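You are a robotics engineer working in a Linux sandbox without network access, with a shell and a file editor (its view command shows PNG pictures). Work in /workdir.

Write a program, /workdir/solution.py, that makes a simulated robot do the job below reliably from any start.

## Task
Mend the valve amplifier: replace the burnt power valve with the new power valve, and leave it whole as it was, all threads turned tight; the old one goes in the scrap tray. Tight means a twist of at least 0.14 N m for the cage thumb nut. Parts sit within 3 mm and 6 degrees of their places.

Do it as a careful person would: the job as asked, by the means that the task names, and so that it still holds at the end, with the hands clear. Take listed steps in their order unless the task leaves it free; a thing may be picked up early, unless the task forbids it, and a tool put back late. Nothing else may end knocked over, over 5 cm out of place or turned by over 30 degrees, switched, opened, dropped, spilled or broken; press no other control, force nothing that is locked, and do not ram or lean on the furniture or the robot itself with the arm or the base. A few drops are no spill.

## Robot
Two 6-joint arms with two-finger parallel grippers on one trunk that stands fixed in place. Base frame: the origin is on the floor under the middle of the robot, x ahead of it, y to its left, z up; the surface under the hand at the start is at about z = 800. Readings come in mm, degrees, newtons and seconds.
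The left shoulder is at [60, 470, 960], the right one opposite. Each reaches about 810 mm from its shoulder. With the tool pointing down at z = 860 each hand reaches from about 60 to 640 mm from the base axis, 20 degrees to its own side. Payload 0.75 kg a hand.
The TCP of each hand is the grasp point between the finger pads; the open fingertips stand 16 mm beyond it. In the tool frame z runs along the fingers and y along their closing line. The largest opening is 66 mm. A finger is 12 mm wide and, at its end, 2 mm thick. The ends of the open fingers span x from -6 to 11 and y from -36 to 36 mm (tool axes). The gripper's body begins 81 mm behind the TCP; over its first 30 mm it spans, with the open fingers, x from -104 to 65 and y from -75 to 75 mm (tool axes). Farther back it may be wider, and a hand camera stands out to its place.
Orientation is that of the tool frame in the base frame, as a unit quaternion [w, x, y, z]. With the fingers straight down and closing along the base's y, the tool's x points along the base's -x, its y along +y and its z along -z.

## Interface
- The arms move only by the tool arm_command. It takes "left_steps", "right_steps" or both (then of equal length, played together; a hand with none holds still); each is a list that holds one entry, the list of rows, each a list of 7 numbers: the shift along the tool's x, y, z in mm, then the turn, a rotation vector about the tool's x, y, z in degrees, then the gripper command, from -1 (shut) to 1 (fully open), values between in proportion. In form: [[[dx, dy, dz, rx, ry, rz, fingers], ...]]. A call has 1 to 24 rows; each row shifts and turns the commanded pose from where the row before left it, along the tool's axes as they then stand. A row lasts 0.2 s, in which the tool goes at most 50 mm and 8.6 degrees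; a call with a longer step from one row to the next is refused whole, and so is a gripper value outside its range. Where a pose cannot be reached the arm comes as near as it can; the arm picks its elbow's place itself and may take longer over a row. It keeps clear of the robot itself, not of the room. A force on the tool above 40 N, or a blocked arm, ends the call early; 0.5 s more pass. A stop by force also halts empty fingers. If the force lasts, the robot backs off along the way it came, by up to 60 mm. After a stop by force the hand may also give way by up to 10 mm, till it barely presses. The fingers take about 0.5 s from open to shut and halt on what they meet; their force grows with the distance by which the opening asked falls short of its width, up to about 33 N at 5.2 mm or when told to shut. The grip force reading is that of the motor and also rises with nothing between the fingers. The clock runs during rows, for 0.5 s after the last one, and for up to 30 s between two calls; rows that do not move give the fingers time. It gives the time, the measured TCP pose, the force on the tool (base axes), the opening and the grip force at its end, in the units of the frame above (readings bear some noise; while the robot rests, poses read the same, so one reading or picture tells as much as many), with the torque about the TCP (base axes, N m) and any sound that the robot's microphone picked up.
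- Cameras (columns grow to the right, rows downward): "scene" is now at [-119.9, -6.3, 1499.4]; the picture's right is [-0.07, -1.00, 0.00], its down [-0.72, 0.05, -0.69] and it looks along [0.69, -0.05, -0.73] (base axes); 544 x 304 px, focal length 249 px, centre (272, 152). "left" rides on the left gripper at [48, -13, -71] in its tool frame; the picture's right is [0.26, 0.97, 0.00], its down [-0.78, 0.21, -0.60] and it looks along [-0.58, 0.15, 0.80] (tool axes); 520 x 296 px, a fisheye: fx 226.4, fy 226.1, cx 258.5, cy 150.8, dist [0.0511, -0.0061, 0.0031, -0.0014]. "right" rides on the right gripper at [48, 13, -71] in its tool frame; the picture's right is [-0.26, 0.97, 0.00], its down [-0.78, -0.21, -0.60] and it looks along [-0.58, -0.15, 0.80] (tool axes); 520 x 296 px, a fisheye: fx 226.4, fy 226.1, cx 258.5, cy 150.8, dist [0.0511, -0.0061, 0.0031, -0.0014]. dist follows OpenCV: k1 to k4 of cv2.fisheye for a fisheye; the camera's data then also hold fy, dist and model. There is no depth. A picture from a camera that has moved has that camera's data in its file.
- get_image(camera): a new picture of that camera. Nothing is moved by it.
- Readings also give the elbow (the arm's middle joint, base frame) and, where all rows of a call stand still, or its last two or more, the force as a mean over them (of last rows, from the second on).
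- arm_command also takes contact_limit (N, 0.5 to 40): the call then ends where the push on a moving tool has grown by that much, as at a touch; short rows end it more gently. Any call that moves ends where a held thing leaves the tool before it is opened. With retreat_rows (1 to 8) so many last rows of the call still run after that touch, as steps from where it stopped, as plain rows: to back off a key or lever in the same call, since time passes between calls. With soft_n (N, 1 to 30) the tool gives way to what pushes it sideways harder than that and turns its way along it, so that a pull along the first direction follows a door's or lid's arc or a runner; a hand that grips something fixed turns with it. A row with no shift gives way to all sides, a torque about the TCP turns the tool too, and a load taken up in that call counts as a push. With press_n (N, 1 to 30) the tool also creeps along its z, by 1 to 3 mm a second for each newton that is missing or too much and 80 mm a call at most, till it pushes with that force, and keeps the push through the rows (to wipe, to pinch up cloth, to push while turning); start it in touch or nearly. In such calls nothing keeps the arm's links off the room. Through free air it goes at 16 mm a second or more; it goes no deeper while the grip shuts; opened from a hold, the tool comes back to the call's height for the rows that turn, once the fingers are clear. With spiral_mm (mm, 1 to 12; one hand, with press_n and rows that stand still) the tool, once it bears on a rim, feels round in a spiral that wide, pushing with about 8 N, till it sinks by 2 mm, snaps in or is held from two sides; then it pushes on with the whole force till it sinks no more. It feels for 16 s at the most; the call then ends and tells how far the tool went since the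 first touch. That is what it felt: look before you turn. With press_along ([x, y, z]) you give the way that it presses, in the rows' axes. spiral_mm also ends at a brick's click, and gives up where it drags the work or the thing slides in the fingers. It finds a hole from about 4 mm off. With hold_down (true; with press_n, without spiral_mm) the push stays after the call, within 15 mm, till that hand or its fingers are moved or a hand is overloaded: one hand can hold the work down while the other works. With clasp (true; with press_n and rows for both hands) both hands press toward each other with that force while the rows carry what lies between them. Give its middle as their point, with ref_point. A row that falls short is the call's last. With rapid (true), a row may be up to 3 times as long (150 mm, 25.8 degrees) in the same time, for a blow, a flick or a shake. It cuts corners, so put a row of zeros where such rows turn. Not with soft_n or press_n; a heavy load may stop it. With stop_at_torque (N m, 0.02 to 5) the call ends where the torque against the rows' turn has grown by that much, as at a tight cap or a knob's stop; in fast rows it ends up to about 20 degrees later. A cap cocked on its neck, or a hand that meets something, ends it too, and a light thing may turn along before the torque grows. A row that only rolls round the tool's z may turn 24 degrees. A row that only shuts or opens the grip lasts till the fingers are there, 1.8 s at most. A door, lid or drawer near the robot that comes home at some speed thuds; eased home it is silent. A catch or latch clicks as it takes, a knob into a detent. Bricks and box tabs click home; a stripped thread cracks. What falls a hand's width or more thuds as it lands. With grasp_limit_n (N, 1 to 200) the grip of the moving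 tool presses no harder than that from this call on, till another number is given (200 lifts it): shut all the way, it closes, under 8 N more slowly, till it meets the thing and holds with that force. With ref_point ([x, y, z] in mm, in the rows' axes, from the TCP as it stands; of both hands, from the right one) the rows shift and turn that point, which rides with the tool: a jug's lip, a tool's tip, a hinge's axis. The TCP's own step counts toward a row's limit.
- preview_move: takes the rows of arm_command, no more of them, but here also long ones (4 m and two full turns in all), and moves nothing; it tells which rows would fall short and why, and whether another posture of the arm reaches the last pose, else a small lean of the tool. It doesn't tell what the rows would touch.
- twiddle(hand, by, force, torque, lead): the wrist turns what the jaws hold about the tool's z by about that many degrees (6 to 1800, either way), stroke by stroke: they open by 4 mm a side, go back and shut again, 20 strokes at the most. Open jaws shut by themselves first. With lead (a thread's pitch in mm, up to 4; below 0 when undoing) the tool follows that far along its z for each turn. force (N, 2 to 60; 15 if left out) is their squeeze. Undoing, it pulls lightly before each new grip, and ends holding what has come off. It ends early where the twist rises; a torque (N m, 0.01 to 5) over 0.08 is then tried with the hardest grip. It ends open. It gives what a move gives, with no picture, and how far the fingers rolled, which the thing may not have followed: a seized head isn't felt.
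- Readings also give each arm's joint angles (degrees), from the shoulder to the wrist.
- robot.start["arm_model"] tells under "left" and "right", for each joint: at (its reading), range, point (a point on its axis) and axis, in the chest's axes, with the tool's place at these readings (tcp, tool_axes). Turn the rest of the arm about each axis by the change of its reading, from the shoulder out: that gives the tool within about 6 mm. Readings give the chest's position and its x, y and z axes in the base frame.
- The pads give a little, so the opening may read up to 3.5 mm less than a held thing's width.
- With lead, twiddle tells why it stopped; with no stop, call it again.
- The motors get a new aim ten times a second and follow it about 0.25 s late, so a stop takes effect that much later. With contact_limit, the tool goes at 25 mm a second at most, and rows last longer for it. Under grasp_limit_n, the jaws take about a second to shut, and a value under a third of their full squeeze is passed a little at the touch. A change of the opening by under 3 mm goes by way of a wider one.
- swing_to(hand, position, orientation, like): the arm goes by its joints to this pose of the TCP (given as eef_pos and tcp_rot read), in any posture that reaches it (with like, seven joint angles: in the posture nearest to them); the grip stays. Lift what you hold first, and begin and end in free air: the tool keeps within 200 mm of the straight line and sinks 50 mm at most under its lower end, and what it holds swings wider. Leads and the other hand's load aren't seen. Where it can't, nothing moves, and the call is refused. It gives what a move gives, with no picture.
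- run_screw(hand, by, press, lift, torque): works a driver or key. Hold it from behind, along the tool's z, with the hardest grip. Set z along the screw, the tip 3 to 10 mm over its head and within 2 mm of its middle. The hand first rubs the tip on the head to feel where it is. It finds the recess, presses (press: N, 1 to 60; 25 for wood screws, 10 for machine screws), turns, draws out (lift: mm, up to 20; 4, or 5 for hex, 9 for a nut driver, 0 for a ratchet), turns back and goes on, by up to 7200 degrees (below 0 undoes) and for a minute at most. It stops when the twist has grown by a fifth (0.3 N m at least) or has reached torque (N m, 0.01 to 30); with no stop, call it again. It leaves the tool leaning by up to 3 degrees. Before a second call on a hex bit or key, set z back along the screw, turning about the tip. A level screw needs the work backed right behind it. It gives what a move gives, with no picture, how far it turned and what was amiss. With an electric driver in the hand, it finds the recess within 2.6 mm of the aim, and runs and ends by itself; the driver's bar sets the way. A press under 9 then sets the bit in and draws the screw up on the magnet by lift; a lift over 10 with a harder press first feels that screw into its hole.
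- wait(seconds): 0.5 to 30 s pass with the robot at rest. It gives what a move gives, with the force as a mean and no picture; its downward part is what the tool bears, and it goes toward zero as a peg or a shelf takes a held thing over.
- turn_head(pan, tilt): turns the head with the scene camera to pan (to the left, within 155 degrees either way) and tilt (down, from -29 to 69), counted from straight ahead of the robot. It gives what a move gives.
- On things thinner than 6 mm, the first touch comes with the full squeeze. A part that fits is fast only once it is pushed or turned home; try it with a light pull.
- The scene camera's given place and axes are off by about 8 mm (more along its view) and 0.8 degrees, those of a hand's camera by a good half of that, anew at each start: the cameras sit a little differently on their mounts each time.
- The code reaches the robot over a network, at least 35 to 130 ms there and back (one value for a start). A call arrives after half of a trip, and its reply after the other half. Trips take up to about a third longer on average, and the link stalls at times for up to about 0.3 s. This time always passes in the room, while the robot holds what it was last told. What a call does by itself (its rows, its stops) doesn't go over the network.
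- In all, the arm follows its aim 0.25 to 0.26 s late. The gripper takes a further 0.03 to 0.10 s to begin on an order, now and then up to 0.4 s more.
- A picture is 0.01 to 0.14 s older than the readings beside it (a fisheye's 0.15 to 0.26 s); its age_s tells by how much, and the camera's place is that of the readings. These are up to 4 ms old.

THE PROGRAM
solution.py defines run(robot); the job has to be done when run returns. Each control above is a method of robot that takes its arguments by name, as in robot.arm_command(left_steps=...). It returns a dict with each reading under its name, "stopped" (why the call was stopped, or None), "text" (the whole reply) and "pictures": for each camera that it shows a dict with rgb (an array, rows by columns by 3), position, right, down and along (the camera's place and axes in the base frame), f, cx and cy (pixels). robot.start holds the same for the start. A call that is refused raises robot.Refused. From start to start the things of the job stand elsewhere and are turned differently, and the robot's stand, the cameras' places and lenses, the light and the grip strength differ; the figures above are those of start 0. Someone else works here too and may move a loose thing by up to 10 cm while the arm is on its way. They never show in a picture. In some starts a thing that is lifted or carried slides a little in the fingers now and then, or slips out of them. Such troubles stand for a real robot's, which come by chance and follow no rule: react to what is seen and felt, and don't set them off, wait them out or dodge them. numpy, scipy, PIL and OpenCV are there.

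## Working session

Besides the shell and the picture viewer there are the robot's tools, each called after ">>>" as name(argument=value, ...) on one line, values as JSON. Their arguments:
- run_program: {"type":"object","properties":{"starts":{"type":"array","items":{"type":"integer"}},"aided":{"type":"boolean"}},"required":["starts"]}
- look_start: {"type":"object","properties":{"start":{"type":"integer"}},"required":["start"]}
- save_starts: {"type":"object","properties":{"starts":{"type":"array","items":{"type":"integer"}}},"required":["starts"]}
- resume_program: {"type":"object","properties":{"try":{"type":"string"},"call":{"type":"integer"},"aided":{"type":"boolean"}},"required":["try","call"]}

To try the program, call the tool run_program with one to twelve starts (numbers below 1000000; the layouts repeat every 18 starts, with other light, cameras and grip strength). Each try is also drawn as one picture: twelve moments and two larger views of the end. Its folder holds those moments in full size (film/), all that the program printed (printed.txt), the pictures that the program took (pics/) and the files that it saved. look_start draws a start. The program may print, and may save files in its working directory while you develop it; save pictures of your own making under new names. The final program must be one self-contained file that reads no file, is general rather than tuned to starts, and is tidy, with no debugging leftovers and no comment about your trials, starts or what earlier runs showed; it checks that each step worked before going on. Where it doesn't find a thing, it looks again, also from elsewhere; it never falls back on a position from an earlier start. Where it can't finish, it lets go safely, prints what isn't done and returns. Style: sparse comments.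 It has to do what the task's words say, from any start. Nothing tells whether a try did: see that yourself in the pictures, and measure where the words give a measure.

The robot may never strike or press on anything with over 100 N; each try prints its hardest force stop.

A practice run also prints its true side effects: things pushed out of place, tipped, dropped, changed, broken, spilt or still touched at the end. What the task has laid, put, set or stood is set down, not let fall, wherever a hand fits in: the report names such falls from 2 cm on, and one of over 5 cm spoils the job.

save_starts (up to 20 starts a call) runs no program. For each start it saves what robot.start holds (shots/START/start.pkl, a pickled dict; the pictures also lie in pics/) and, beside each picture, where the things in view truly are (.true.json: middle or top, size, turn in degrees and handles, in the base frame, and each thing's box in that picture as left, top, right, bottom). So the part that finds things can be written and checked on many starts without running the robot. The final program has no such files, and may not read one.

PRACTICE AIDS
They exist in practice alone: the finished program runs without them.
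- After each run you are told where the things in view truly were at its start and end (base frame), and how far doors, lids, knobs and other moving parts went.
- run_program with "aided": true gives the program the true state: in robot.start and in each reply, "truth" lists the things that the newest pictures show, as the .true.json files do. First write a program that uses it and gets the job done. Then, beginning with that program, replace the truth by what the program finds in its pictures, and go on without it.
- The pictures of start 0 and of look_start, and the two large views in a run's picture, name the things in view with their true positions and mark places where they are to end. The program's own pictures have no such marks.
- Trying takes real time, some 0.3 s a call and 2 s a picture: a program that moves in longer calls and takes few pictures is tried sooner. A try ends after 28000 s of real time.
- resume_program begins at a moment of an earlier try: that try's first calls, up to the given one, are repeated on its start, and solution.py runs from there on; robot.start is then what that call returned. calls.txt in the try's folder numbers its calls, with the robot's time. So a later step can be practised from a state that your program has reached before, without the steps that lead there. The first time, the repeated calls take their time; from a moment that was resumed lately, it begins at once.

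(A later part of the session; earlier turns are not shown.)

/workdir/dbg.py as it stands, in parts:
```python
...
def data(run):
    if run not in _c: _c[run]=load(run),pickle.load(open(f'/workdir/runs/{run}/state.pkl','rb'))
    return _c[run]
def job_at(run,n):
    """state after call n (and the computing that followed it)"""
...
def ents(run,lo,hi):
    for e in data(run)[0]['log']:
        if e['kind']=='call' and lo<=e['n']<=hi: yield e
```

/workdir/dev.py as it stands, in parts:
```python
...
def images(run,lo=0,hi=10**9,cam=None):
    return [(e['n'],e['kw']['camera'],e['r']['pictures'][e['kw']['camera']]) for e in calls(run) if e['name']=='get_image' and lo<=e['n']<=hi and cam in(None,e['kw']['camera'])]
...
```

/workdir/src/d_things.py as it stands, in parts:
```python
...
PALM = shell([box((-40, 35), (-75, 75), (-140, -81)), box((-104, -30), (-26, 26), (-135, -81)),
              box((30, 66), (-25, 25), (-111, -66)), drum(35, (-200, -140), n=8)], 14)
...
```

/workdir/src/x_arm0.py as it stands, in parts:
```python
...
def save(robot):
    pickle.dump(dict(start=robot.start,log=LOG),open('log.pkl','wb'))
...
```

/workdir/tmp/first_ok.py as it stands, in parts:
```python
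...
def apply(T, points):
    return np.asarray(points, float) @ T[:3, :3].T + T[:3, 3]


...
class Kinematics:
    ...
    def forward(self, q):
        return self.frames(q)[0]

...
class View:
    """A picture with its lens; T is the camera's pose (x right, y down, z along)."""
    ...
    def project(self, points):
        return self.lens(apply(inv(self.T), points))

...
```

```bash
cd /workdir && cp solution.py tmp/ok027.py && grep -v ' look ' runs/027_start1/notes.txt | sed 's/  */ /g' | cut -c1-220
```

```text
== [0] t=0 step 0 find the amplifier
 [29] calibrated left [-0.28 0.48 -0.05 -1.74 -1.83 1.6 ] [-410.31 -179.99 -1.16] [-6.28 4.76 6.06] [-0.19 0.05 -0.27]
 [53] calibrated right [-0.14 0.26 -0.12 0.77 1.47 0.15] [-400.12 -180.1 0.65] [ 5.05 3.39 -7.57] [0.27 0.57 0.2 ]
== [53] t=125 step 1 find the scrap tray
 [59] confirm(scrap tray) -> True T=T[ -34.89 -199.01 808.31]/[ 0. -0. 89.9]
 [59] find(scrap tray) -> None T=T[ -34.89 -199.01 808.31]/[ 0. -0. 89.9]
== [59] t=138 step 2 find the new valve
 [66] confirm(new valve) -> True T=T[-51.57 53.37 824.05]/[-101.9 41.7 100.7]
 [66] find(new valve) -> None T=T[-51.57 53.37 824.05]/[-101.9 41.7 100.7]
== [66] t=157 step 3 take a thumb nut off
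 [69] check(thumb nut ) -> None T=T[ 0.15 -88.07 856.7 ]/[-0. 0. 90.] fit 31 0.91
 [74] check(thumb nut 1.50) -> None T=T[ 0.21 -87.72 856.71]/[-0. 0. 90.] fit 44 0.98
 [80] centre_on(thumb nut left -88.00 0.01) -> 0.56 T=T[ 0.49 -87.96 857.26]/[ 0. 0. 90.1]
 [87] centre_on(thumb nut left -88.00 1.28) -> 0.93 T=T[ 0.31 -88.03 857.63]/[ 0. 0. 90.1]
 [94] centre_on(thumb nut left -88.00 1.65) -> 1.98 T=T[ 0.03 -88.09 858.68]/[ 0. -0. 90.]
 [102] centre_on(thumb nut left -88.00 2.70) -> 2.25 T=T[ -0.09 -88.31 858.95]/[ 0. -0. 90.]
 [112] centre_on(thumb nut left -88.00 2.97) -> 3.19 T=T[ 0.25 -88.25 859.89]/[ 0. 0. 90.]
 [120] centre_on(thumb nut left -88.00 3.91) -> 4.07 T=T[ -0.49 -88.5 860.77]/[-0. -0. 90.]
 [131] centre_on(thumb nut left -88.00 4.79) -> 4.71 T=T[ -0.35 -88.5 861.41]/[ 0. -0. 89.9]
 [135] comes_off(thumb nut left) -> False T=T[ -0.35 -88.5 861.41]/[ 0. -0. 89.9] F [ 0.1 0.8 -0.2] o 27.4
 [142] centre_on(thumb nut left -88.00 4.95) -> 5.33 T=T[ -0.91 -88.44 862.03]/[-0. -0. 89.9]
 [146] close(thumb nut left) -> None held=T[ 0.02 -0. 21.16]/[ 0.1 180. 0.1] F [-0.5 -0.3 -0.8] o 20.6
 [147] comes_off(thumb nut left) -> True held=T[ 0.02 -0. 21.16]/[ 0.1 180. 0.1] F [-1.5 1.7 -1.7] o 20.6
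 [148] check_held(thumb nut) -> held=T[-0.08 0.03 21.1 ]/[ -0.1 -180. -0.1] F [-1.5 1.7 -1.7] o 20.6 fit 39 0.91 slid 0.93 [0.1 1.09]
 [150] check_held(thumb nut) -> held=T[-0.12 0.07 21.08]/[ -0.1 -180. -0.1] F [ 0.7 -0.4 0.3] o 20.6 fit 40 0.95 slid 1.0 [0.07 0.32]
 [155] check_held(thumb nut) -> held=T[-0.16 0.09 21.06]/[ -0.1 -180. -0.1] F [ 3.2 -2. 0.2] o 20.6 fit 42 1.0 slid 0.95 [0.04 0.31]
 [159] lower(thumb nut 4.00) -> 0.85 held=T[-0.16 0.09 21.06]/[ -0.1 -180. -0.1] F [-0.6 0.6 7.3] o 20.6
 [160] put(thumb nut amplifier 0.00) -> left T=T[ 35.22 -88.43 852.7 ]/[ 0. 0. 89.8]
== [161] t=390 step 4 take a thumb nut off
 [165] check(thumb nut ) -> None T=T[ -0.47 87.92 856.7 ]/[ 0. 0. -90.2] fit 31 0.97
 [171] check(thumb nut 1.50) -> None T=T[ 0.03 87.86 856.71]/[ 0. 0. -90.2] fit 40 0.91
 [177] centre_on(thumb nut left 88.00 0.01) -> 0.46 T=T[ 0.19 87.95 857.16]/[ -0. 0. -90.2]
 [187] centre_on(thumb nut left 88.00 1.18) -> 1.09 T=T[ -0.15 88.13 857.79]/[ -0. -0. -90.2]
 [194] centre_on(thumb nut left 88.00 1.81) -> 1.82 T=T[ -0.69 88.08 858.52]/[ 0. -0. -90.1]
 [202] centre_on(thumb nut left 88.00 2.54) -> 2.62 T=T[ -0.55 88.07 859.32]/[ -0. -0. -90.1]
 [209] centre_on(thumb nut left 88.00 3.34) -> 3.64 T=T[ -0.31 87.98 860.34]/[ -0. 0. -90.1]
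 [221] centre_on(thumb nut left 88.00 4.36) -> 4.20 T=T[ -0.68 87.95 860.9 ]/[ 0. -0. -90.]
 [231] centre_on(thumb nut left 88.00 4.92) -> 4.98 T=T[ -0.42 88.1 861.68]/[ -0. 0. -90.]
 [235] comes_off(thumb nut left) -> False T=T[ -0.42 88.1 861.68]/[ -0. 0. -90.] F [ 0.1 0. -0.2] o 26.6
 [240] centre_on(thumb nut left 88.00 5.22) -> 5.35 T=T[ -0.07 88.12 862.05]/[ -0. 0. -90.]
 [244] close(thumb nut left) -> None held=T[ 0.26 0. 21.53]/[ -0.2 179.9 0. ] F [-0.3 0. -1.4] o 20.6
 [245] comes_off(thumb nut left) -> True held=T[ 0.26 0. 21.53]/[ -0.2 179.9 0. ] F [-0.6 0.8 -1.6] o 20.6
 [246] check_held(thumb nut) -> held=T[ 0.17 -0. 21.47]/[ -0.2 179.9 0. ] F [-0.6 0.8 -1.6] o 20.6 fit 35 0.81 slid 0.81 [0.18 0.03]
 [248] check_held(thumb nut) -> held=T[ 0.11 0.03 21.44]/[ -0.2 179.9 0. ] F [ 1.7 -1.1 -0.1] o 20.6 fit 40 0.93 slid 0.93 [0.14 0.37]
 [252] check_held(thumb nut) -> held=T[ 0.08 0.03 21.41]/[ -0.2 179.9 0. ] F [ 0.3 0.2 -0.7] o 20.6 fit 35 0.81 slid 0.84 [0.06 0.04]
 [255] lower(thumb nut 4.00) -> 0.20 held=T[ 0.08 0.03 21.41]/[ -0.2 179.9 0. ] F [-2.7 2.5 16.3] o 20.6
 [256] put(thumb nut amplifier 0.00) -> left T=T[ 35.49 88.19 852.7 ]/[ -0. -0. -110.]
== [257] t=624 step 5 lift the cage off
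 [257] plan(cage board) -> (2.35 left T[ 0. 3.3 84. ]/[ 127.3 -127.3 -0. ] T[ -0.51 0.19 852.7 ]/[0. 0. 0.]) T=T[ -0.51 0.19 852.7 ]/[0. 0. 0.]
 [261] check(cage ) -> None T=T[ -0.44 -0.14 852.7 ]/[-0. 0. -0.3] fit 144 0.47
 [265] check(cage 1.50) -> None T=T[ -0.48 -0.2 852.67]/[-0. 0. -0.1] fit 164 0.49
 [269] close(cage left) -> None held=T[-0. 3.4 84.29]/[ 127.2 -127.1 -0. ] F [ 0. 0.1 -0.4] o 51.1
 [272] check_held(cage) -> held=T[ 0.13 3.36 84.13]/[ 127.3 -127.1 -0.1] F [-0.2 1. -1.1] o 51.1 fit 234 0.62 slid 0.61 [0.12 0.24]
 [274] check_held(cage) -> held=T[ 0.12 3.35 84.04]/[ 127.4 -127.2 -0. ] F [-0.4 -0.1 -0.8] o 51.1 fit 212 0.51 slid 0.54 [0.69 0.61]
 [278] check_held(cage) -> held=T[ 0.09 3.34 83.98]/[ 127.4 -127.2 0. ] F [-0.4 0.1 -2.8] o 51.1 fit 206 0.49 slid 0.52 [1.42 0.25]
 [281] lower(cage 4.00) -> 0.45 held=T[ 0.09 3.34 83.98]/[ 127.4 -127.2 0. ] F [-2.3 1.2 7.8] o 51.1
 [282] put(cage board 0.00) -> left T=T[ 5. 180. 808.3]/[ 0. 0. -90.]
 [284] check(cage ) -> None T=T[ 6.69 179.93 808.36]/[ -0. -0. -89.8] fit 260 0.71
== [284] t=674 step 6 tell which valve is burnt
== [286] t=678 step 7 put the burnt valve in the tray
 [288] check(scrap tray ) -> None T=T[ -33.72 -201.11 808.3 ]/[ 0. -0. 89.7] fit 69 0.78
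 [288] plan(burnt valve scrap tray) -> (1.62 left T[-4.51 0. 55.15]/[ 0. 110. 0.] T[ -0.34 -26.71 855.5 ]/[-0. 0. 7.4]) T=T[ -0.34 -26.71 855.5 ]/[ 0. 0. -0.1]
 [292] check(burnt valve ) -> None T=T[ -2.17 -27.41 855.49]/[-0. -0. 7.4] fit 41 0.48
 [296] check(burnt valve 1.50) -> None T=T[ -0.28 -27.87 855.49]/[0. 0. 7.4] fit 83 0.71
 [299] close(burnt valve left) -> None held=T[-4.57 -0.01 55.38]/[ -0.3 109.9 -0. ] F [-2.5 2.5 -0.1] o 25.6
 [302] check_held(burnt valve) -> held=T[-4.6 0.06 55.36]/[ -0.3 110. 0. ] F [ 0. -0.6 -0.6] o 25.6 fit 64 0.51 slid 0.5 [1.57 2.23]
 [305] check_held(burnt valve) -> held=T[-4.59 0.12 55.29]/[ -0.2 110. 0. ] F [-1.2 1.8 -0.5] o 25.6 fit 97 0.71 slid 0.75 [0.63 0.65]
 [305] check(scrap tray ) -> None T=T[ -34.84 -198.77 808.32]/[ 0. -0. 89.1] fit 60 0.73
 [310] check_held(burnt valve) -> held=T[-4.59 0.15 55.25]/[ -0.2 110. 0. ] F [ 1.5 -1.8 -1.1] o 25.6 fit 93 0.7 slid 0.71 [0.14 0.11]
 [314] lower(burnt valve 4.00) -> 1.11 held=T[-4.59 0.15 55.25]/[ -0.2 110. 0. ] F [ 0.2 -0.5 4.8] o 25.6
 [315] put(burnt valve scrap tray 0.00) -> left T=T[ -35.5 -238.24 828. ]/[-70. 71.2 67.6]
 [317] check(burnt valve ) -> None T=T[ -40.47 -240.14 828.76]/[-70.1 72.1 66.7] fit 87 0.79
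== [317] t=736 step 8 fit the new valve
 [317] plan(new valve amplifier) -> (1.51 left T[-1.33 0. 56.72]/[ 0. 140. 0.] T[-51.57 53.37 824.05]/[-101.9 41.7 100.7]) T=T[-51.57 53.37 824.05]/[-101.9 41.7 100.7]
 [321] check(new valve ) -> None T=T[-47.37 53.46 824.54]/[-103.6 41.7 100.3] fit 45 0.67
 [326] recover() -> None
== [326] t=752 step 8 fit the new valve
 [326] plan(new valve amplifier) -> (1.56 left T[-1.33 0. 56.72]/[ 0. 140. 0.] T[-47.37 53.46 824.54]/[-103.6 41.7 100.3]) T=T[-47.37 53.46 824.54]/[-103.6 41.7 100.3]
 [329] check(new valve ) -> None T=T[-48.52 53.82 824.41]/[-103.5 41.9 100. ] fit 46 0.73
 [335] recover() -> None
== [335] t=765 step 8 fit the new valve
 [335] plan(new valve amplifier) -> (1.53 left T[-1.33 0. 56.72]/[ 0. 140. 0.] T[-48.52 53.82 824.41]/[-103.5 41.9 100. ]) T=T[-48.52 53.82 824.41]/[-103.5 41.9 100. ]
 [338] check(new valve ) -> None T=T[-49.47 54.48 823.87]/[-102.2 42.4 99.8] fit 48 0.7
 [340] STOPPED stopped in row 6 (left hand): the force on the tool passed its limit at 56 N (the readings are from after the stop) (hand on the robot's body); the commanded pose is now the measured one
 [343] recover() -> None
== [343] t=778 step 8 fit the new valve
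 [343] plan(new valve amplifier) -> (1.47 left T[-1.33 0. 56.72]/[ 0. 140. 0.] T[-49.47 54.48 823.87]/[-102.2 42.4 99.8]) T=T[-49.47 54.48 823.87]/[-102.2 42.4 99.8]
 [346] check(new valve ) -> None T=T[-49.01 54.3 823.91]/[-102. 42.3 100. ] fit 50 0.71
 [348] STOPPED stopped in row 6 (left hand): the force on the tool passed its limit at 46 N (the readings are from after the stop) (hand on the robot's body); the commanded pose is now the measured one
 [351] recover() -> None
== [351] t=790 step 8 fit the new valve
 [351] plan(new valve amplifier) -> (1.47 left T[-1.33 0. 56.72]/[ 0. 140. 0.] T[-49.01 54.3 823.91]/[-102. 42.3 100. ]) T=T[-49.01 54.3 823.91]/[-102. 42.3 100. ]
 [354] check(new valve ) -> None T=T[-49. 54.65 823.43]/[-101.2 42.2 100.3] fit 51 0.76
 [358] check(new valve 1.50) -> None T=T[-49.06 54.4 823.74]/[-103. 42. 100.] fit 78 0.7
 [363] close(new valve left) -> None held=T[-1.74 0. 56.33]/[ -0.1 140.1 -0.3] F [-0.5 1.9 0.9] o 25.5
 [366] check_held(new valve) -> held=T[-1.78 -0.07 56.25]/[ -0.1 140.1 -0.3] F [ 0.1 -1.6 -0.8] o 25.5 fit 78 0.74 slid 0.78 [1.1 0.82]
 [369] check_held(new valve) -> held=T[-1.74 -0.08 56.27]/[ -0.1 140. -0.3] F [-1.1 3.6 -1.3] o 25.5 fit 49 0.53 slid 0.55 [1. 0.16]
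 [371] check_held(new valve) -> held=T[-1.73 -0.1 56.27]/[ -0.1 140. -0.3] F [-0.8 -0.9 0. ] o 25.5 fit 49 0.52 slid 0.58 [1. 0.34]
 [380] lower(new valve 15) -> 0.04 held=T[-1.73 -0.1 56.27]/[ -0.1 140. -0.3] F [-1.7 0.4 7.9] o 25.6
 [381] put(new valve amplifier 11) -> left T=T[ -0.33 -26.69 855.5 ]/[ 0. 0. 44.9]
 [383] check(new valve ) -> None T=T[ -0.3 -26.02 855.5 ]/[-0. -0. 44.9] fit 46 0.63
== [383] t=842 step 9 put the cage back
 [383] plan(cage amplifier) -> (1.60 left T[ 0. 3.3 84. ]/[ 127.3 -127.3 -0. ] T[ 6.69 179.93 808.36]/[ -0. -0. -89.8]) T=T[ 6.69 179.93 808.36]/[ -0. -0. -89.8]
 [386] check(cage ) -> None T=T[ 6.03 179.84 808.4 ]/[ -0. -0. -89.9] fit 254 0.72
 [389] check(cage 1.50) -> None T=T[ 6.4 179.88 808.44]/[ -0. -0. -89.8] fit 236 0.55
 [393] close(cage left) -> None held=T[-0.01 3.72 84.24]/[-127.4 127. -0.1] F [-0.4 -0.1 -0.1] o 51.1
 [396] check_held(cage) -> held=T[-0.01 3.68 84.13]/[ 127.5 -126.9 0.3] F [ 1.6 -0.1 -1.9] o 51.1 fit 216 0.53 slid 0.51 [0.55 0.37]
 [398] check_held(cage) -> held=T[ 0.04 3.62 84.04]/[ 127.4 -126.9 0.3] F [ 0. 0.5 -2.3] o 51.1 fit 239 0.63 slid 0.62 [0.31 0.41]
 [400] check_held(cage) -> held=T[ 0.11 3.59 84.02]/[ 127.4 -126.9 0.3] F [-1.7 1.4 -1.5] o 51.1 fit 176 0.53 slid 0.53 [0.25 0.31]
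 [408] lower(cage 13.20) -> 7.85 held=T[ 0.11 3.59 84.02]/[ 127.4 -126.9 0.3] F [0.7 2.3 8.2] o 51.1
 [410] check_held(cage) -> held=T[ 0.29 3.65 84.15]/[-127.4 126.8 0.5] F [ 1.5 -0.4 -1.8] o 51.1 fit 137 0.42 slid 0.55 [1.2 0.9]
 [420] lower(cage 13.20) -> 0.01 held=T[ 0.29 3.65 84.15]/[-127.4 126.8 0.5] F [ 1.9 -0.3 12.3] o 51.1
 [421] put(cage amplifier 9.20) -> left T=T[ -0.34 0.31 852.7 ]/[ 0. 0. -0.1]
 [423] check(cage ) -> None T=T[ 0.49 -1.17 852.67]/[-0. 0. -0.] fit 144 0.46
== [423] t=908 step 10 screw a thumb nut on tight
 [423] plan(thumb nut amplifier) -> (1.41 left T[ 0. 0. 21.6]/[ 0. 180. 0.] T[ 35.35 -87.99 852.7 ]/[ 0. 0. 104.9]) T=T[ 35.35 -87.99 852.7 ]/[ 0. 0. 89.9]
 [426] check(thumb nut ) -> None T=T[ 35.72 -87.94 852.7 ]/[ -0. -0. 104.9] fit 23 0.74
 [430] check(thumb nut 1.50) -> None T=T[ 35.74 -88.32 852.71]/[ -0. -0. 104.9] fit 41 0.93
 [442] close(thumb nut left) -> None held=T[ 2.19 0. 18.6 ]/[ -0. 179.5 0.5] F [ 0.3 -0.6 0.4] o 20.7
 [445] check_held(thumb nut) -> held=T[ 2.2 -0.05 18.58]/[ -0. 179.5 0.5] F [-2.5 1.9 -2.2] o 20.7 fit 44 0.96 slid 0.93 [0.32 0.05]
 [447] check_held(thumb nut) -> held=T[ 2.19 -0.07 18.56]/[ -0. 179.5 0.5] F [-1. 2.4 -2.3] o 20.7 fit 42 0.91 slid 0.91 [0.21 0.12]
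 [453] check_held(thumb nut) -> held=T[ 2.19 -0.09 18.55]/[ -0. 179.5 0.5] F [ 0.3 -0.6 -0.2] o 20.7 fit 41 0.87 slid 0.91 [0.15 0.17]
 [457] lower(thumb nut 4.00) -> 0.54 held=T[ 2.19 -0.09 18.55]/[ -0. 179.5 0.5] F [-3. 3.3 7.7] o 20.7
 [458] put(thumb nut amplifier 0.00) -> left T=T[ -0.91 -87.83 861.1 ]/[ 0. 0. 89.8]
 [464] centre_on(thumb nut left -88.00 4.40) -> 5.04 T=T[ -1.28 -88.08 861.74]/[ 0. -0. 89.8]
 [472] centre_on(thumb nut left -88.00 4.32) -> 4.21 T=T[ -0.95 -88.12 860.91]/[ 0. 0. 89.8]
 [481] centre_on(thumb nut left -88.00 3.49) -> 3.66 T=T[ -1.42 -88.07 860.36]/[ 0. -0. 89.7]
 [488] centre_on(thumb nut left -88.00 2.94) -> 3.09 T=T[ -1.42 -88.26 859.79]/[ 0. -0. 89.7]
 [497] centre_on(thumb nut left -88.00 2.37) -> 2.33 T=T[ -1.58 -87.98 859.03]/[ 0. 0. 89.7]
 [509] centre_on(thumb nut left -88.00 1.61) -> 1.58 T=T[ -1.64 -88.22 858.28]/[ 0. 0. 89.6]
 [516] centre_on(thumb nut left -88.00 0.86) -> 0.68 T=T[ -2.15 -88.42 857.38]/[ 0. -0. 89.5]
 [540] tighten(left) -> False
 [546] centre_on(thumb nut left -88.00 0.14) -> 0.43 T=T[ -3.44 -88.15 857.13]/[-0. -0. 89.3]
 [551] tighten(left) -> True
 [554] centre_on(thumb nut left -88.00 0) -> 0.36 T=T[ -3.82 -88.14 857.06]/[-0. -0. 89.1]
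== [555] t=1186 step 11 screw a thumb nut on tight
 [555] plan(thumb nut amplifier) -> (1.30 left T[ 0. 0. 21.6]/[ 0. 180. 0.] T[ 35.11 87.27 852.7 ]/[ -0. -0. -95.9]) T=T[ 35.11 87.27 852.7 ]/[ -0. -0. -110.9]
 [559] check(thumb nut ) -> None T=T[ 35.65 86.94 852.7 ]/[ 0. 0. -96.] fit 29 0.88
 [562] check(thumb nut 1.50) -> None T=T[ 35.67 87.14 852.71]/[ 0. 0. -96.] fit 40 0.91
 [565] close(thumb nut left) -> None held=T[ 0.96 0. 21.53]/[ -0.2 179.9 -0.1] F [ 0.4 -0.4 -0.1] o 20.7
 [568] check_held(thumb nut) -> held=T[ 0.77 0. 21.42]/[ -0.2 179.9 -0.1] F [-2. -0.3 -1.2] o 20.7 fit 38 0.88 slid 0.95 [0.63 0.02]
 [570] check_held(thumb nut) -> held=T[ 0.62 -0.01 21.34]/[ -0.2 180. -0.1] F [ 1.1 -0.4 -0.3] o 20.7 fit 40 0.93 slid 0.95 [0.65 0.1 ]
 [574] check_held(thumb nut) -> held=T[ 0.49 -0.01 21.25]/[ 0.2 -180. 0.1] F [-0.2 0.1 -0.6] o 20.7 fit 38 0.86 slid 0.81 [0.48 0.02]
 [577] lower(thumb nut 4.00) -> 0.20 held=T[ 0.49 -0.01 21.25]/[ 0.2 -180. 0.1] F [-2.6 1.9 16. ] o 20.7
 [578] put(thumb nut amplifier 0.00) -> left T=T[ -0.3 88.36 861.1 ]/[ -0. -0. -91.1]
 [580] centre_on(thumb nut left 88.00 4.40) -> 5.27 T=T[ -0.1 88.54 861.97]/[ -0. 0. -91.1]
 [587] centre_on(thumb nut left 88.00 4.55) -> 4.42 T=T[ -0.69 88.3 861.12]/[ 0. -0. -91.]
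 [594] centre_on(thumb nut left 88.00 3.70) -> 3.61 T=T[ -0.77 88.25 860.31]/[ 0. -0. -91.]
 [601] centre_on(thumb nut left 88.00 2.89) -> 2.84 T=T[ -1.17 88.38 859.54]/[ 0. -0. -90.9]
 [608] centre_on(thumb nut left 88.00 2.12) -> 2.10 T=T[ -1.52 88.21 858.8 ]/[ 0. -0. -90.8]
 [615] centre_on(thumb nut left 88.00 1.38) -> 1.61 T=T[ -1.8 88.28 858.31]/[ 0. -0. -90.7]
 [622] centre_on(thumb nut left 88.00 0.89) -> 0.71 T=T[ -2.53 88.33 857.41]/[ 0. -0. -90.5]
 [646] tighten(left) -> False
 [654] centre_on(thumb nut left 88.00 0.17) -> 0.35 T=T[ -2.63 88.41 857.05]/[ 0. -0. -90.4]
 [659] tighten(left) -> True
 [661] centre_on(thumb nut left 88.00 0) -> 0.38 T=T[ -2.64 88.4 857.08]/[ -0. -0. -90.3]
 [664] recover() -> None
calls 665 cpu 61.227469137 clock 1441.7
```

View /workdir/runs/027_start1/film.png

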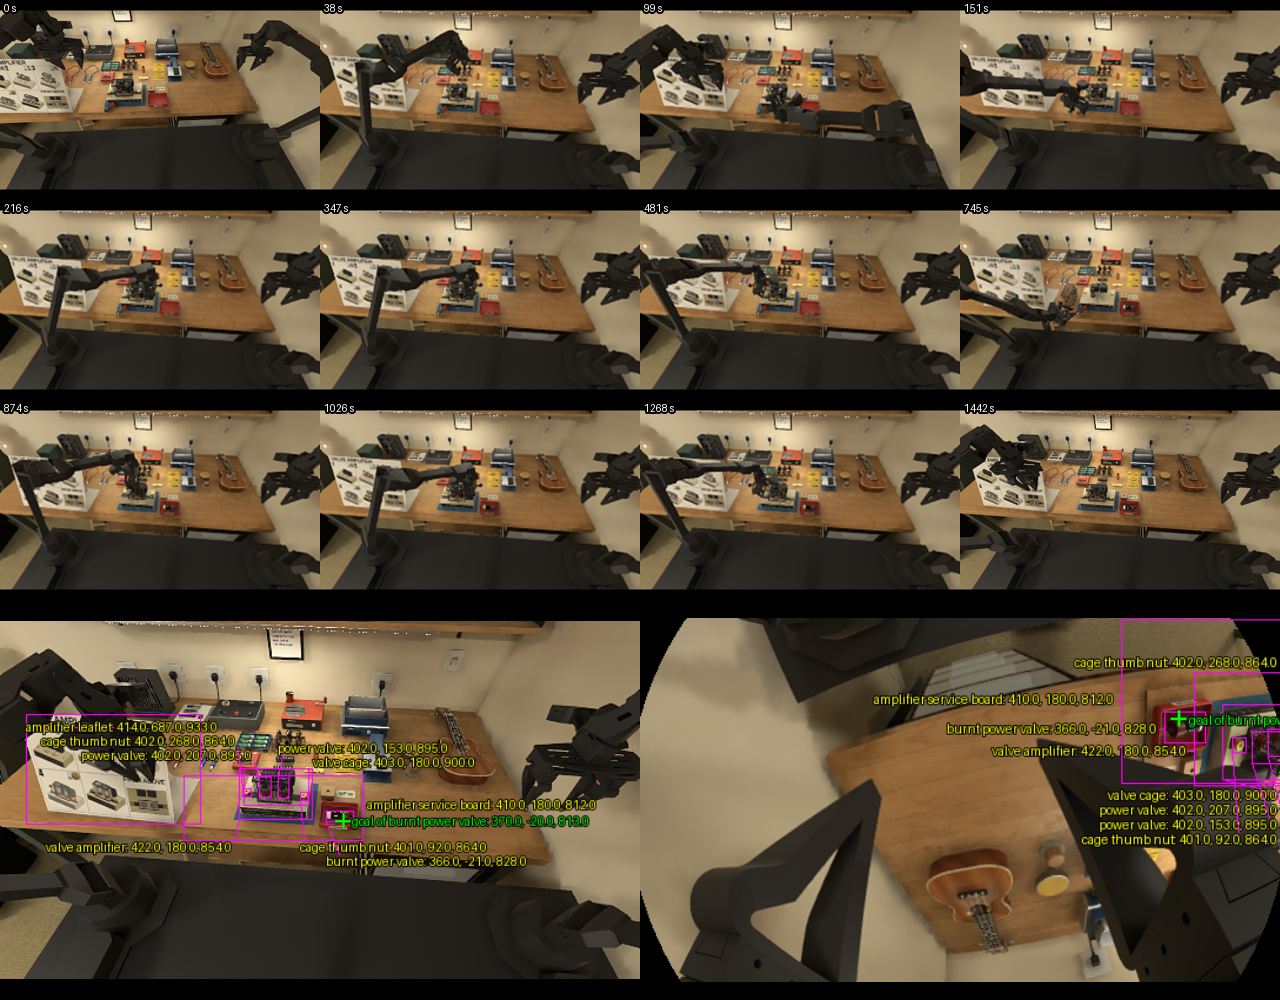

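```bash
cd /workdir && cat > t.py <<'E'
from dbg import *
run='027_start1'
for e in ents(run,319,358):
    r=e['r']
    if e['name']!='get_image':
        j=job_at(run,e['n']); a=j.arms[0]
        T=a.kin.forward(a.q+a.errors[:6])
        P=apply(T,PALM); 
        print(e['n'],e['name'],T[:3,3].round(),T[:3,2].round(2),'minx',P[P[:,0].argmin()].round(),'wrist',(T[:3,3]-T[:3,2]*199.7).round(), r['left_wrist_force'], [l for l in r['text'].split('\n') if 'reach' in l or 'stopp' in l][:2])
print(data(run)[0]['start']['text'][:3000])
E
python3 t.py; grep -v ' look ' runs/027_start3/notes.txt | sed 's/  */ /g' | cut -c1-220 | grep -v 'centre_on\|nut'
```

```text
319 arm_command [294. 309. 857.] [ 0.56 -0.54 -0.63] minx [145. 346. 916.] wrist [182. 416. 984.] [1.2, 0.7, 0.7] []
320 arm_command [293. 308. 858.] [ 0.56 -0.54 -0.63] minx [145. 347. 916.] wrist [182. 416. 984.] [2.3, -0.8, -2.3] []
322 arm_command [293. 306. 857.] [ 0.57 -0.54 -0.62] minx [144. 344. 913.] wrist [179. 414. 980.] [0.5, -0.6, -2.9] []
323 arm_command [295. 304. 852.] [ 0.57 -0.54 -0.62] minx [146. 342. 909.] wrist [182. 412. 976.] [-4.2, 3.8, 10.9] ["left hand out of reach, approached as far as the arm can: row 3 (row 3: the arm would meet the robot's body; short by 8.0 mm and 0.0 degrees)"]
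324 wait [296. 304. 852.] [ 0.57 -0.54 -0.62] minx [147. 342. 909.] wrist [183. 412. 976.] [-3.4, 3.0, 9.2] []
325 swing_to [295. 304. 854.] [ 0.57 -0.54 -0.62] minx [146. 341. 911.] wrist [182. 412. 978.] [1.5, -0.2, -2.1] []
326 arm_command [290. 308. 868.] [ 0.58 -0.55 -0.61] minx [140. 346. 921.] wrist [174. 417. 988.] [-0.7, -0.2, 2.5] []
327 arm_command [290. 308. 868.] [ 0.58 -0.55 -0.61] minx [140. 346. 921.] wrist [174. 418. 988.] [-0.4, -0.3, 2.1] []
328 arm_command [293. 308. 857.] [ 0.57 -0.54 -0.62] minx [144. 346. 913.] wrist [180. 416. 981.] [0.4, -0.6, -0.5] []
330 arm_command [295. 309. 858.] [ 0.58 -0.54 -0.61] minx [145. 346. 913.] wrist [180. 417. 980.] [0.9, -0.8, 0.7] []
331 arm_command [294. 308. 857.] [ 0.57 -0.54 -0.62] minx [144. 346. 912.] wrist [179. 416. 980.] [2.0, 0.1, -0.8] []
332 arm_command [297. 305. 852.] [ 0.57 -0.54 -0.62] minx [147. 342. 907.] wrist [182. 413. 975.] [-7.8, 5.9, 21.8] ["left hand out of reach, approached as far as the arm can: row 3 (row 3: the arm would meet the robot's body; short by 6.0 mm and 0.0 degrees)"]
333 wait [297. 304. 852.] [ 0.57 -0.54 -0.61] minx [148. 342. 907.] wrist [183. 413. 975.] [-6.8, 4.7, 19.2] []
334 swing_to [297. 304. 853.] [ 0.57 -0.54 -0.61] minx [148. 342. 907.] wrist [183. 413. 975.] [0.5, 2.7, 9.5] []
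335 arm_command [291. 309. 859.] [ 0.57 -0.54 -0.62] minx [142. 347. 914.] wrist [177. 417. 982.] [1.5, -1.6, -0.2] []
336 arm_command [291. 309. 859.] [ 0.57 -0.54 -0.62] minx [141. 347. 914.] wrist [177. 417. 982.] [1.8, -0.2, -0.3] []
337 arm_command [291. 310. 855.] [ 0.57 -0.54 -0.62] minx [142. 348. 911.] wrist [178. 418. 979.] [1.1, 0.6, -2.0] []
339 arm_command [292. 310. 855.] [ 0.55 -0.55 -0.63] minx [144. 350. 914.] wrist [182. 419. 981.] [-0.4, 0.5, -2.2] []
340 arm_command [304. 301. 849.] [ 0.56 -0.55 -0.62] minx [156. 341. 906.] wrist [193. 411. 973.] [1.6, -0.8, 10.8] ["stopped in row 6 (left hand): the force on the tool passed its limit at 56 N (the readings are from after the stop) (hand on the robot's body); the commanded pose is now the measured one"]
341 wait [305. 301. 849.] [ 0.56 -0.55 -0.62] minx [156. 341. 906.] wrist [193. 411. 973.] [2.6, -2.2, 9.7] []
342 swing_to [305. 301. 849.] [ 0.56 -0.55 -0.62] minx [156. 341. 906.] wrist [193. 411. 973.] [-2.4, 3.8, 11.0] []
343 arm_command [299. 309. 858.] [ 0.56 -0.55 -0.62] minx [150. 348. 914.] wrist [186. 418. 982.] [1.0, 1.2, -0.3] []
344 arm_command [298. 310. 858.] [ 0.56 -0.55 -0.62] minx [149. 348. 914.] wrist [185. 419. 982.] [0.4, 0.0, -0.1] []
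345 arm_command [292. 310. 856.] [ 0.55 -0.55 -0.63] minx [144. 351. 914.] wrist [182. 419. 982.] [0.2, 0.6, -3.0] []
347 arm_command [293. 309. 858.] [ 0.55 -0.55 -0.63] minx [145. 349. 916.] wrist [182. 418. 984.] [-1.1, 1.1, 0.2] []
348 arm_command [304. 302. 847.] [ 0.56 -0.54 -0.63] minx [156. 340. 905.] wrist [192. 410. 973.] [-0.8, 1.8, 13.7] ["stopped in row 6 (left hand): the force on the tool passed its limit at 46 N (the readings are from after the stop) (hand on the robot's body); the commanded pose is now the measured one"]
349 wait [304. 302. 848.] [ 0.56 -0.54 -0.63] minx [156. 340. 905.] wrist [192. 410. 973.] [-0.4, 1.2, 14.2] []
350 swing_to [305. 302. 848.] [ 0.56 -0.54 -0.63] minx [156. 340. 906.] wrist [192. 410. 973.] [3.0, -0.7, 4.8] []
351 arm_command [298. 310. 859.] [ 0.57 -0.54 -0.62] minx [150. 347. 916.] wrist [185. 418. 983.] [0.8, -0.1, -1.3] []
352 arm_command [298. 310. 859.] [ 0.57 -0.54 -0.62] minx [149. 348. 916.] wrist [185. 418. 983.] [0.9, 0.0, -0.6] []
353 arm_command [294. 310. 856.] [ 0.55 -0.54 -0.63] minx [146. 350. 914.] wrist [184. 419. 983.] [0.5, -0.1, -1.1] []
355 arm_command [295. 312. 857.] [ 0.55 -0.54 -0.64] minx [147. 351. 918.] wrist [185. 419. 986.] [0.3, 0.4, -2.6] []
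356 arm_command [294. 309. 859.] [ 0.54 -0.55 -0.63] minx [147. 351. 918.] wrist [186. 419. 986.] [-0.7, -0.9, 1.4] []
357 arm_command [322. 284. 826.] [ 0.55 -0.54 -0.64] minx [174. 324. 885.] wrist [212. 392. 953.] [-0.8, 0.2, 0.1] []
clock: 0.0
left_eef_pos: [320.6, 328.0, 1131.5]
left_tcp_rot: [-0.004, 0.0, 1.0, 0.003]
left_wrist_force: [-0.5, 0.0, 0.4]
left_torque: [0.01, -0.04, 0.01]
left_opening: 66.0
left_grip_force: 0.0
left_joint angles: [28.6, -10.1, 0.0, 87.5, 0.0, 103.2, 28.6]
left_elbow: [64.8, 467.0, 1266.1]
right_eef_pos: [396.0, -471.0, 1037.2]
right_tcp_rot: [-0.003, 0.0, 1.0, -0.001]
right_wrist_force: [-0.1, 1.1, 0.2]
right_torque: [-0.02, -0.03, 0.01]
right_opening: 66.0
right_grip_force: 0.1
right_joint angles: [-0.1, -3.9, 0.0, 99.0, -0.1, 85.4, -0.2]
right_elbow: [98.9, -470.0, 1263.0]
chest position: [0.0, -0.1, 960.0]
chest axes: [[1.0, 0.0, 0.0], [0.0, 1.0, 0.0], [0.0, 0.0, 1.0]]
head pan, tilt: [-2.2, 52.8]
== [0] t=0 step 0 find the amplifier
 [30] calibrated left [-0.54 -0.04 0.14 -0.54 -1.43 -1.04] [-415.85 -129.84 0.04] [ 3.37 -2.61 -0.65] [-0.08 0.13 -0.37]
 [58] calibrated right [ 0.11 -0.13 0.49 -0.48 -0.69 1.12] [-406.27 -130.1 1.39] [ 4.07 3.12 -6.53] [ 0.01 -0.16 -0.06]
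== [58] t=144 step 1 find the scrap tray
 [64] confirm(scrap tray) -> True T=T[ -34.71 -198.23 808.31]/[ 0. -0. 89.9]
 [64] find(scrap tray) -> None T=T[ -34.71 -198.23 808.31]/[ 0. -0. 89.9]
== [64] t=157 step 2 find the new valve
 [68] confirm(new valve) -> False lost
 [72] confirm(new valve) -> False lost
 [80] confirm(new valve) -> True T=T[ -73.53 -130.43 824.84]/[-77.4 65.5 76.4]
 [80] find(new valve) -> None T=T[ -73.53 -130.43 824.84]/[-77.4 65.5 76.4]
== [253] t=656 step 5 lift the cage off
 [253] plan(cage board) -> (2.41 left T[ 0. 3.19 83.15]/[ 119.3 -119.3 15.7] T[ 0.53 -0.06 852.7 ]/[ 0. -0. -0.1]) T=T[ 0.53 -0.06 852.7 ]/[ 0. 0. -0.1]
 [257] check(cage ) -> None T=T[ 0.59 -0.32 852.7 ]/[ 0. -0. -0.3] fit 155 0.42
 [260] check(cage 1.50) -> None T=T[ 0.62 0.2 852.63]/[-0. 0. -0.1] fit 197 0.44
 [262] close(cage left) -> None held=T[ 0.01 3.13 83.36]/[ 119.2 -119.7 15.7] F [-0.7 0.3 0.3] o 51.3
 [265] check_held(cage) -> held=T[ 0.01 3.2 83.31]/[ 119.3 -119.7 15.6] F [ 0.6 -0.7 -0.6] o 51.3 fit 254 0.55 slid 0.53 [0.06 0.11]
 [265] put !! Trouble('there is no free way for the left hand')
 [267] recover() -> None
== [267] t=684 step 5 lift the cage off
 [268] check_held(cage) -> held=T[ 0.03 3.2 83.27]/[ 119.4 -119.7 15.6] F [ 0.5 -1.5 -0.2] o 51.3 fit 280 0.57 slid 0.58 [0.03 0.07]
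 [268] put !! Trouble('there is no free way for the left hand')
 [270] recover() -> None
== [270] t=689 step 5 lift the cage off
 [271] check_held(cage) -> held=T[ 0.01 3.2 83.28]/[ 119.4 -119.7 15.6] F [-0.3 -0.9 -1.3] o 51.3 fit 300 0.61 slid 0.6 [0.02 0.03]
 [271] put !! Trouble('there is no free way for the left hand')
 [273] recover() -> None
== [273] t=694 step 5 lift the cage off
 [274] check_held(cage) -> held=T[ 0.01 3.2 83.28]/[ 119.4 -119.6 15.6] F [ 0.2 0.1 -1.1] o 51.3 fit 290 0.59 slid 0.6 [0.02 0.03]
 [274] put !! Trouble('there is no free way for the left hand')
 [276] recover() -> None
== [276] t=699 step 5 lift the cage off
 [277] check_held(cage) -> held=T[ 0.02 3.2 83.27]/[ 119.4 -119.6 15.6] F [ 2.1 -1.6 0.8] o 51.3 fit 291 0.59 slid 0.6 [0.01 0.01]
 [277] put !! Trouble('there is no free way for the left hand')
 [279] recover() -> None
== [279] t=704 step 5 lift the cage off
 [280] check_held(cage) -> held=T[ 0.03 3.18 83.28]/[ 119.4 -119.6 15.6] F [ 2.2 -1.1 -0.9] o 51.3 fit 279 0.57 slid 0.57 [0.01 0.01]
 [283] check_held(cage) -> held=T[ 0.02 3.14 83.27]/[ 119.4 -119.6 15.6] F [ 1.1 -0.3 -0.1] o 51.3 fit 361 0.71 slid 0.71 [0.02 0.02]
 [285] check_held(cage) -> held=T[ 0.02 3.13 83.27]/[ 119.4 -119.6 15.6] F [ 0.1 0. -1.2] o 51.3 fit 365 0.72 slid 0.72 [0.02 0.02]
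 [288] lower(cage 4.00) -> 0.42 held=T[ 0.02 3.13 83.27]/[ 119.4 -119.6 15.6] F [-2.2 0.3 10. ] o 51.3
 [289] put(cage board 0.00) -> left T=T[ 5. 180. 808.3]/[ 0. 0. 90.]
 [291] check(cage ) -> None T=T[ 5.79 178.19 808.33]/[-0. 0. 89.7] fit 324 0.78
== [291] t=730 step 6 tell which valve is burnt
== [293] t=733 step 7 put the burnt valve in the tray
 [295] check(scrap tray ) -> None T=T[ -34.95 -201.09 808.33]/[ 0. 0. 90.2] fit 81 0.92
 [295] plan(burnt valve scrap tray) -> (1.57 right T[-2.48 0. 56.38]/[ 0. 130. 0.] T[ 0.5 -27.08 855.5 ]/[ 0. 0. 29.9]) T=T[ 0.5 -27.08 855.5 ]/[ 0. 0. -0.1]
 [301] check(burnt valve ) -> None T=T[ 0.78 -27.68 855.5 ]/[-0. 0. 29.9] fit 38 0.46
 [308] check(burnt valve 1.50) -> None T=T[ 0.97 -27.27 855.49]/[-0. -0. 29.9] fit 48 0.51
 [313] close(burnt valve right) -> None held=T[-1.97 0. 56.37]/[ 0.1 130. 0.2] F [-0.5 -3.5 0.5] o 25.5
 [316] check_held(burnt valve) -> held=T[-2.04 -0.04 56.26]/[ 0.1 130.1 0.2] F [-0.1 -1. -1.3] o 25.5 fit 60 0.52 slid 0.48 [0.98 0.69]
 [319] check_held(burnt valve) -> held=T[-2.06 -0.04 56.16]/[ 0.1 130. 0.2] F [-0.1 -0.2 -2.2] o 25.5 fit 91 0.71 slid 0.66 [0.34 0.46]
 [319] check(scrap tray ) -> None T=T[ -34.94 -201.08 808.34]/[ 0. 0. 90.] fit 67 0.62
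 [322] check_held(burnt valve) -> held=T[-2.06 -0. 56.12]/[ 0.1 130. 0.2] F [ 0.5 0.7 -0.5] o 25.5 fit 68 0.52 slid 0.48 [0.49 0.49]
 [326] lower(burnt valve 4.00) -> 1.00 held=T[-2.06 -0. 56.12]/[ 0.1 130. 0.2] F [-0.5 -0.2 8.9] o 25.5
 [327] put(burnt valve scrap tray 0.00) -> right T=T[ -34.91 -161.6 828.01]/[ 70.8 70.7 -68.4]
 [329] check(burnt valve ) -> None T=T[ -40.93 -160.24 828.49]/[ 67.8 72. -65.9] fit 53 0.5
== [329] t=804 step 8 fit the new valve
 [329] plan(new valve amplifier) -> (1.99 left T[-4.51 0. 55.15]/[ 0. 110. 0.] T[ -73.53 -130.43 824.84]/[-80.3 59.3 71. ]) T=T[ -73.53 -130.43 824.84]/[-77.4 65.5 76.4]
 [335] check(new valve ) -> None T=T[ -70.68 -130.13 826.18]/[-82.8 61.1 69.6] fit 51 0.57
 [339] check(new valve 1.50) -> None T=T[ -69.76 -129.72 827.37]/[-84.1 61.2 69.7] fit 73 0.63
 [342] close(new valve left) -> None held=T[-4.24 0.01 55.49]/[ 0. 109.9 -0.1] F [ 0.9 -0.8 0. ] o 25.8
 [345] check_held(new valve) -> held=T[-4.24 -0.21 55.27]/[ 0. 109.9 -0.1] F [ 0.1 -0.4 -0.9] o 25.8 fit 86 0.67 slid 0.73 [0.41 0.6 ]
 [348] check_held(new valve) -> held=T[-4.22 -0.28 55.33]/[ 0. 109.9 -0.1] F [ 0.2 0. -0.4] o 25.8 fit 40 0.49 slid 0.47 [0.28 0.35]
 [350] check_held(new valve) -> held=T[-4.2 -0.31 55.39]/[ 0. 109.9 -0.2] F [ 0.5 0.4 -1.4] o 25.5 fit 44 0.51 slid 0.65 [0.86 2.34]
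 [356] lower(new valve 15) -> 11.70 held=T[-4.2 -0.31 55.39]/[ 0. 109.9 -0.2] F [ 0.2 -0.7 5.9] o 25.5
 [358] check_held(new valve) -> held=T[-4.19 -0.32 55.41]/[ 0. 109.9 -0.2] F [ 0.3 -1.1 -0.3] o 25.5 fit 43 0.51 slid 0.48 [0.23 0.43]
 [365] lower(new valve 15) -> 11.66 held=T[-4.19 -0.32 55.41]/[ 0. 109.9 -0.2] F [-0.2 0.7 6.2] o 25.5
 [367] check_held(new valve) -> held=T[-4.19 -0.3 55.39]/[ 0. 110. -0.2] F [-0.6 0.2 0.1] o 25.5 fit 43 0.5 slid 0.49 [0.24 0.7 ]
 [375] lower(new valve 15) -> 11.85 held=T[-4.19 -0.3 55.39]/[ 0. 110. -0.2] F [-0.9 1. 5.7] o 25.5
 [377] check_held(new valve) -> held=T[-4.19 -0.27 55.39]/[ 0. 110. -0.2] F [ 1.1 -1.1 -1. ] o 25.5 fit 44 0.52 slid 0.49 [0.01 0.06]
 [388] lower(new valve 15) -> 0.27 held=T[-4.19 -0.27 55.39]/[ 0. 110. -0.2] F [-0.1 2.9 6.4] o 25.5
 [389] put(new valve amplifier 11) -> left T=T[ 0.24 -27.25 855.5 ]/[ 0. 0. -0.2]
 [391] check(new valve ) -> None T=T[ -2.09 -27.81 855.49]/[ 0. -0. -0.2] fit 24 0.4
== [391] t=906 step 9 put the cage back
 [391] plan(cage amplifier) -> (1.75 left T[ 0. 3.19 83.15]/[ 119.3 -119.3 15.7] T[ 5.79 178.19 808.33]/[-0. 0. 89.7]) T=T[ 5.79 178.19 808.33]/[-0. 0. 89.7]
 [395] check(cage ) -> None T=T[ 5.81 179.25 808.36]/[ 0. -0. 89.8] fit 325 0.77
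 [398] check(cage 1.50) -> None T=T[ 5.98 178.93 808.45]/[ 0. -0. 89.8] fit 340 0.66
 [400] close(cage left) -> None held=T[ 0.01 3.26 83.35]/[ 119.1 -119.5 15.6] F [ 0.8 -0.7 2. ] o 51.3
 [403] check_held(cage) -> held=T[ 0.07 3.54 83.18]/[ 119.3 -119.6 15.3] F [-0.8 0.6 -1.6] o 51.3 fit 358 0.7 slid 0.7 [0.15 0.07]
 [403] put !! Trouble('there is no free way for the left hand')
 [405] recover() -> None
== [405] t=933 step 9 put the cage back
 [406] check_held(cage) -> held=T[ 0.06 3.62 83.12]/[ 119.3 -119.6 15.3] F [-0.4 0.7 -1. ] o 51.3 fit 336 0.66 slid 0.66 [0.05 0.04]
 [409] check_held(cage) -> held=T[ 0.06 3.72 83.11]/[ 119.3 -119.5 15.3] F [ 1.6 -0.4 -0.9] o 51.3 fit 304 0.62 slid 0.63 [0.01 0.05]
 [411] check_held(cage) -> held=T[ 0.07 3.73 83.11]/[ 119.3 -119.5 15.3] F [-0.5 0.2 -1.8] o 51.3 fit 235 0.53 slid 0.54 [0.02 0.03]
 [421] lower(cage 13.20) -> -0.13 held=T[ 0.07 3.73 83.11]/[ 119.3 -119.5 15.3] F [ 0.1 2. 14.1] o 51.3
 [422] put(cage amplifier 9.20) -> left T=T[ 0.56 0.18 852.7 ]/[ 0. 0. -0.1]
 [424] check(cage ) -> None T=T[ 1.7 -1.09 852.71]/[-0. -0. -0.1] fit 160 0.44
 [532] tighten(left) -> False
 [553] tighten(left) -> True
 [647] tighten(left) -> False
 [660] tighten(left) -> True
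 [665] recover() -> None
calls 666 cpu 72.638399277 clock 1503.0
```

```bash
cd /workdir && cat dev.py | head -60; ls runs/027_start1/film | head -20; ls runs/027_start1/pics | head -5
```

```text
import pickle,numpy as np,cv2
from PIL import Image
np.set_printoptions(precision=2,suppress=True,linewidth=200)
def load(run):
    return pickle.load(open(f'/workdir/runs/{run}/log.pkl','rb'))
def pics(run,tag=None,side=None):
    return [e for e in load(run)['log'] if e['kind']=='pic' and (tag is None or e['tag'].startswith(tag)) and (side is None or e['cam']==side)]
def sheet(ims,out,cols=2,s=1.0,labels=None):
    ims=[cv2.resize(i,None,fx=s,fy=s,interpolation=cv2.INTER_CUBIC) if s!=1 else i.copy() for i in ims]
    h,w=max(i.shape[0] for i in ims),max(i.shape[1] for i in ims)
    W=np.zeros((h*((len(ims)+cols-1)//cols),w*cols,3),np.uint8)
    for k,i in enumerate(ims):
        i=np.ascontiguousarray(i if i.ndim==3 else np.dstack([i]*3))
        cv2.putText(i,str(labels[k] if labels else k),(3,14),0,0.45,(0,255,255),1)
        W[(k//cols)*h:(k//cols)*h+i.shape[0],(k%cols)*w:(k%cols)*w+i.shape[1]]=i
    Image.fromarray(W).save('/workdir/tmp/'+out)
def grid(im,s,box=None,step=20,gamma=1.0):
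    l,t,r,b=box or (0,0,im.shape[1],im.shape[0])
    im=(255*(np.asarray(im,float)/255)**gamma).astype(np.uint8)
    o=cv2.resize(im[t:b,l:r],None,fx=s,fy=s,interpolation=cv2.INTER_CUBIC)
    for x in range(-(-l//step)*step,r,step):
        cv2.putText(o,str(x),(int((x-l+.5)*s)-10,o.shape[0]-4),0,0.35,(0,255,255),1)
        for y in range(-(-t//step)*step,b,step): cv2.circle(o,(int((x-l+.5)*s),int((y-t+.5)*s)),1,(0,255,255),-1)
    for y in range(-(-t//step)*step,b,step): cv2.putText(o,str(y),(2,int((y-t+.5)*s)+4),0,0.35,(0,255,255),1)
    return o
def overlay(g,view,solids,others=[],s=3,span=3,gamma=0.7,box=None):
    im=(255*(view.rgb/255)**gamma).astype(np.uint8)
    o=cv2.resize(im,None,fx=s,fy=s,interpolation=cv2.INTER_CUBIC)
    e=g['visible_edges'](view,solids,others)
    if len(e.points):
        off,q=g['find_edges'](view,e,span)
        for p,a,b in zip(view.project(e.points),off,q):
            c=(0,255,0) if b>0.2 and abs(a)<1 else (255,160,0) if b>0.2 else (255,0,255)
            cv2.circle(o,(int(((p[0]+.5)*s-.5)*8),int(((p[1]+.5)*s-.5)*8)),8,c,-1,cv2.LINE_AA,3)
    if box is not None:
        l,t,r,b=[int(x*s) for x in box]; o=o[max(t,0):b,max(l,0):r]
    return o
def src(*names):
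    return ''.join(open(f'/workdir/src/{n}.py').read() for n in names)
def calls(run): return [e for e in load(run)['log'] if e['kind']=='call']
def images(run,lo=0,hi=10**9,cam=None):
    return [(e['n'],e['kw']['camera'],e['r']['pictures'][e['kw']['camera']]) for e in calls(run) if e['name']=='get_image' and lo<=e['n']<=hi and cam in(None,e['kw']['camera'])]
def shots(run,ns,cols=3,s=1.0,box=None,gamma=0.8,out='a.png'):
    I={n:p['rgb'] for n,c,p in images(run)}
    ns=[n for n in ns if n in I]
    f=lambda i:(255*(i/255.)**gamma).astype(np.uint8)
    sheet([f(I[n] if box is None else I[n][box[1]:box[3],box[0]:box[2]]) for n in ns],out,cols,s,ns)
def looks(g,run):
    L=load(run)['log']; I={e['n']:e['r']['pictures'][e['kw']['camera']] for e in L if e['kind']=='call' and e['name']=='get_image'}
    out={}
    for e in L:
        if e['kind']=='look':
            v=g['View'](I[e['n']]); v.T=e['T']; v.e=e; v.tool=e['T']@g['inv'](e['mount']); v.hand=g['placed'](g['fingers'](e['opening']),v.tool); out[e['n']]=v
    return out
def rect(g,v,O,u,w,size,s=6,step=10,gamma=0.6):
    """picture rectified on the plane O + a*u (right) + b*w (up)"""
    a=(np.arange(int(size[0]*s))+.5)/s-size[0]/2; b=size[1]/2-(np.arange(int(size[1]*s))+.5)/s
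    P=np.array(O,float)+a[None,:,None]*np.array(u,float)+b[:,None,None]*np.array(w,float)
    px=v.project(P); im=g['sample'](v.rgb,px)*v.shows(px)[...,None]; im=np.ascontiguousarray((255*(im/255)**gamma).astype(np.uint8))
    for k in np.arange(-(size[0]//2//step)*step,size[0]/2,step):
00_0s.png
01_38s.png
02_99s.png
03_151s.png
04_216s.png
05_347s.png
06_481s.png
07_745s.png
08_874s.png
09_1026s.png
10_1268s.png
11_1442s.png
000_left.json
000_left.png
000_right.json
000_right.png
000_scene.json
```

```bash
cd /workdir && cat > t.py <<'E'
from dbg import *
run='027_start1'
ims=images(run,cam='scene')
n,c,p=ims[0]
v=View(p); print(v.T)
im=(255*(v.rgb/255)**0.45).astype(np.uint8); s=3
o=cv2.resize(im,None,fx=s,fy=s,interpolation=cv2.INTER_CUBIC)
for z,col in ((833,(0,255,0)),):
  for x in range(-100,301,50):
    for y in range(-600,601,100):
        u=(v.project([x,y,z])+.5)*s
        cv2.circle(o,(int(u[0]),int(u[1])),2,col,-1); cv2.putText(o,f'{x},{y}',(int(u[0])+2,int(u[1])),0,0.3,col,1)
Image.fromarray(o[300:]).save('tmp/a.png')
E
python3 t.py
```

```text
[[   0.09   -0.76    0.64 -123.5 ]
 [  -1.     -0.07    0.06    7.3 ]
 [   0.     -0.64   -0.77 1494.2 ]
 [   0.      0.      0.      1.  ]]
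```

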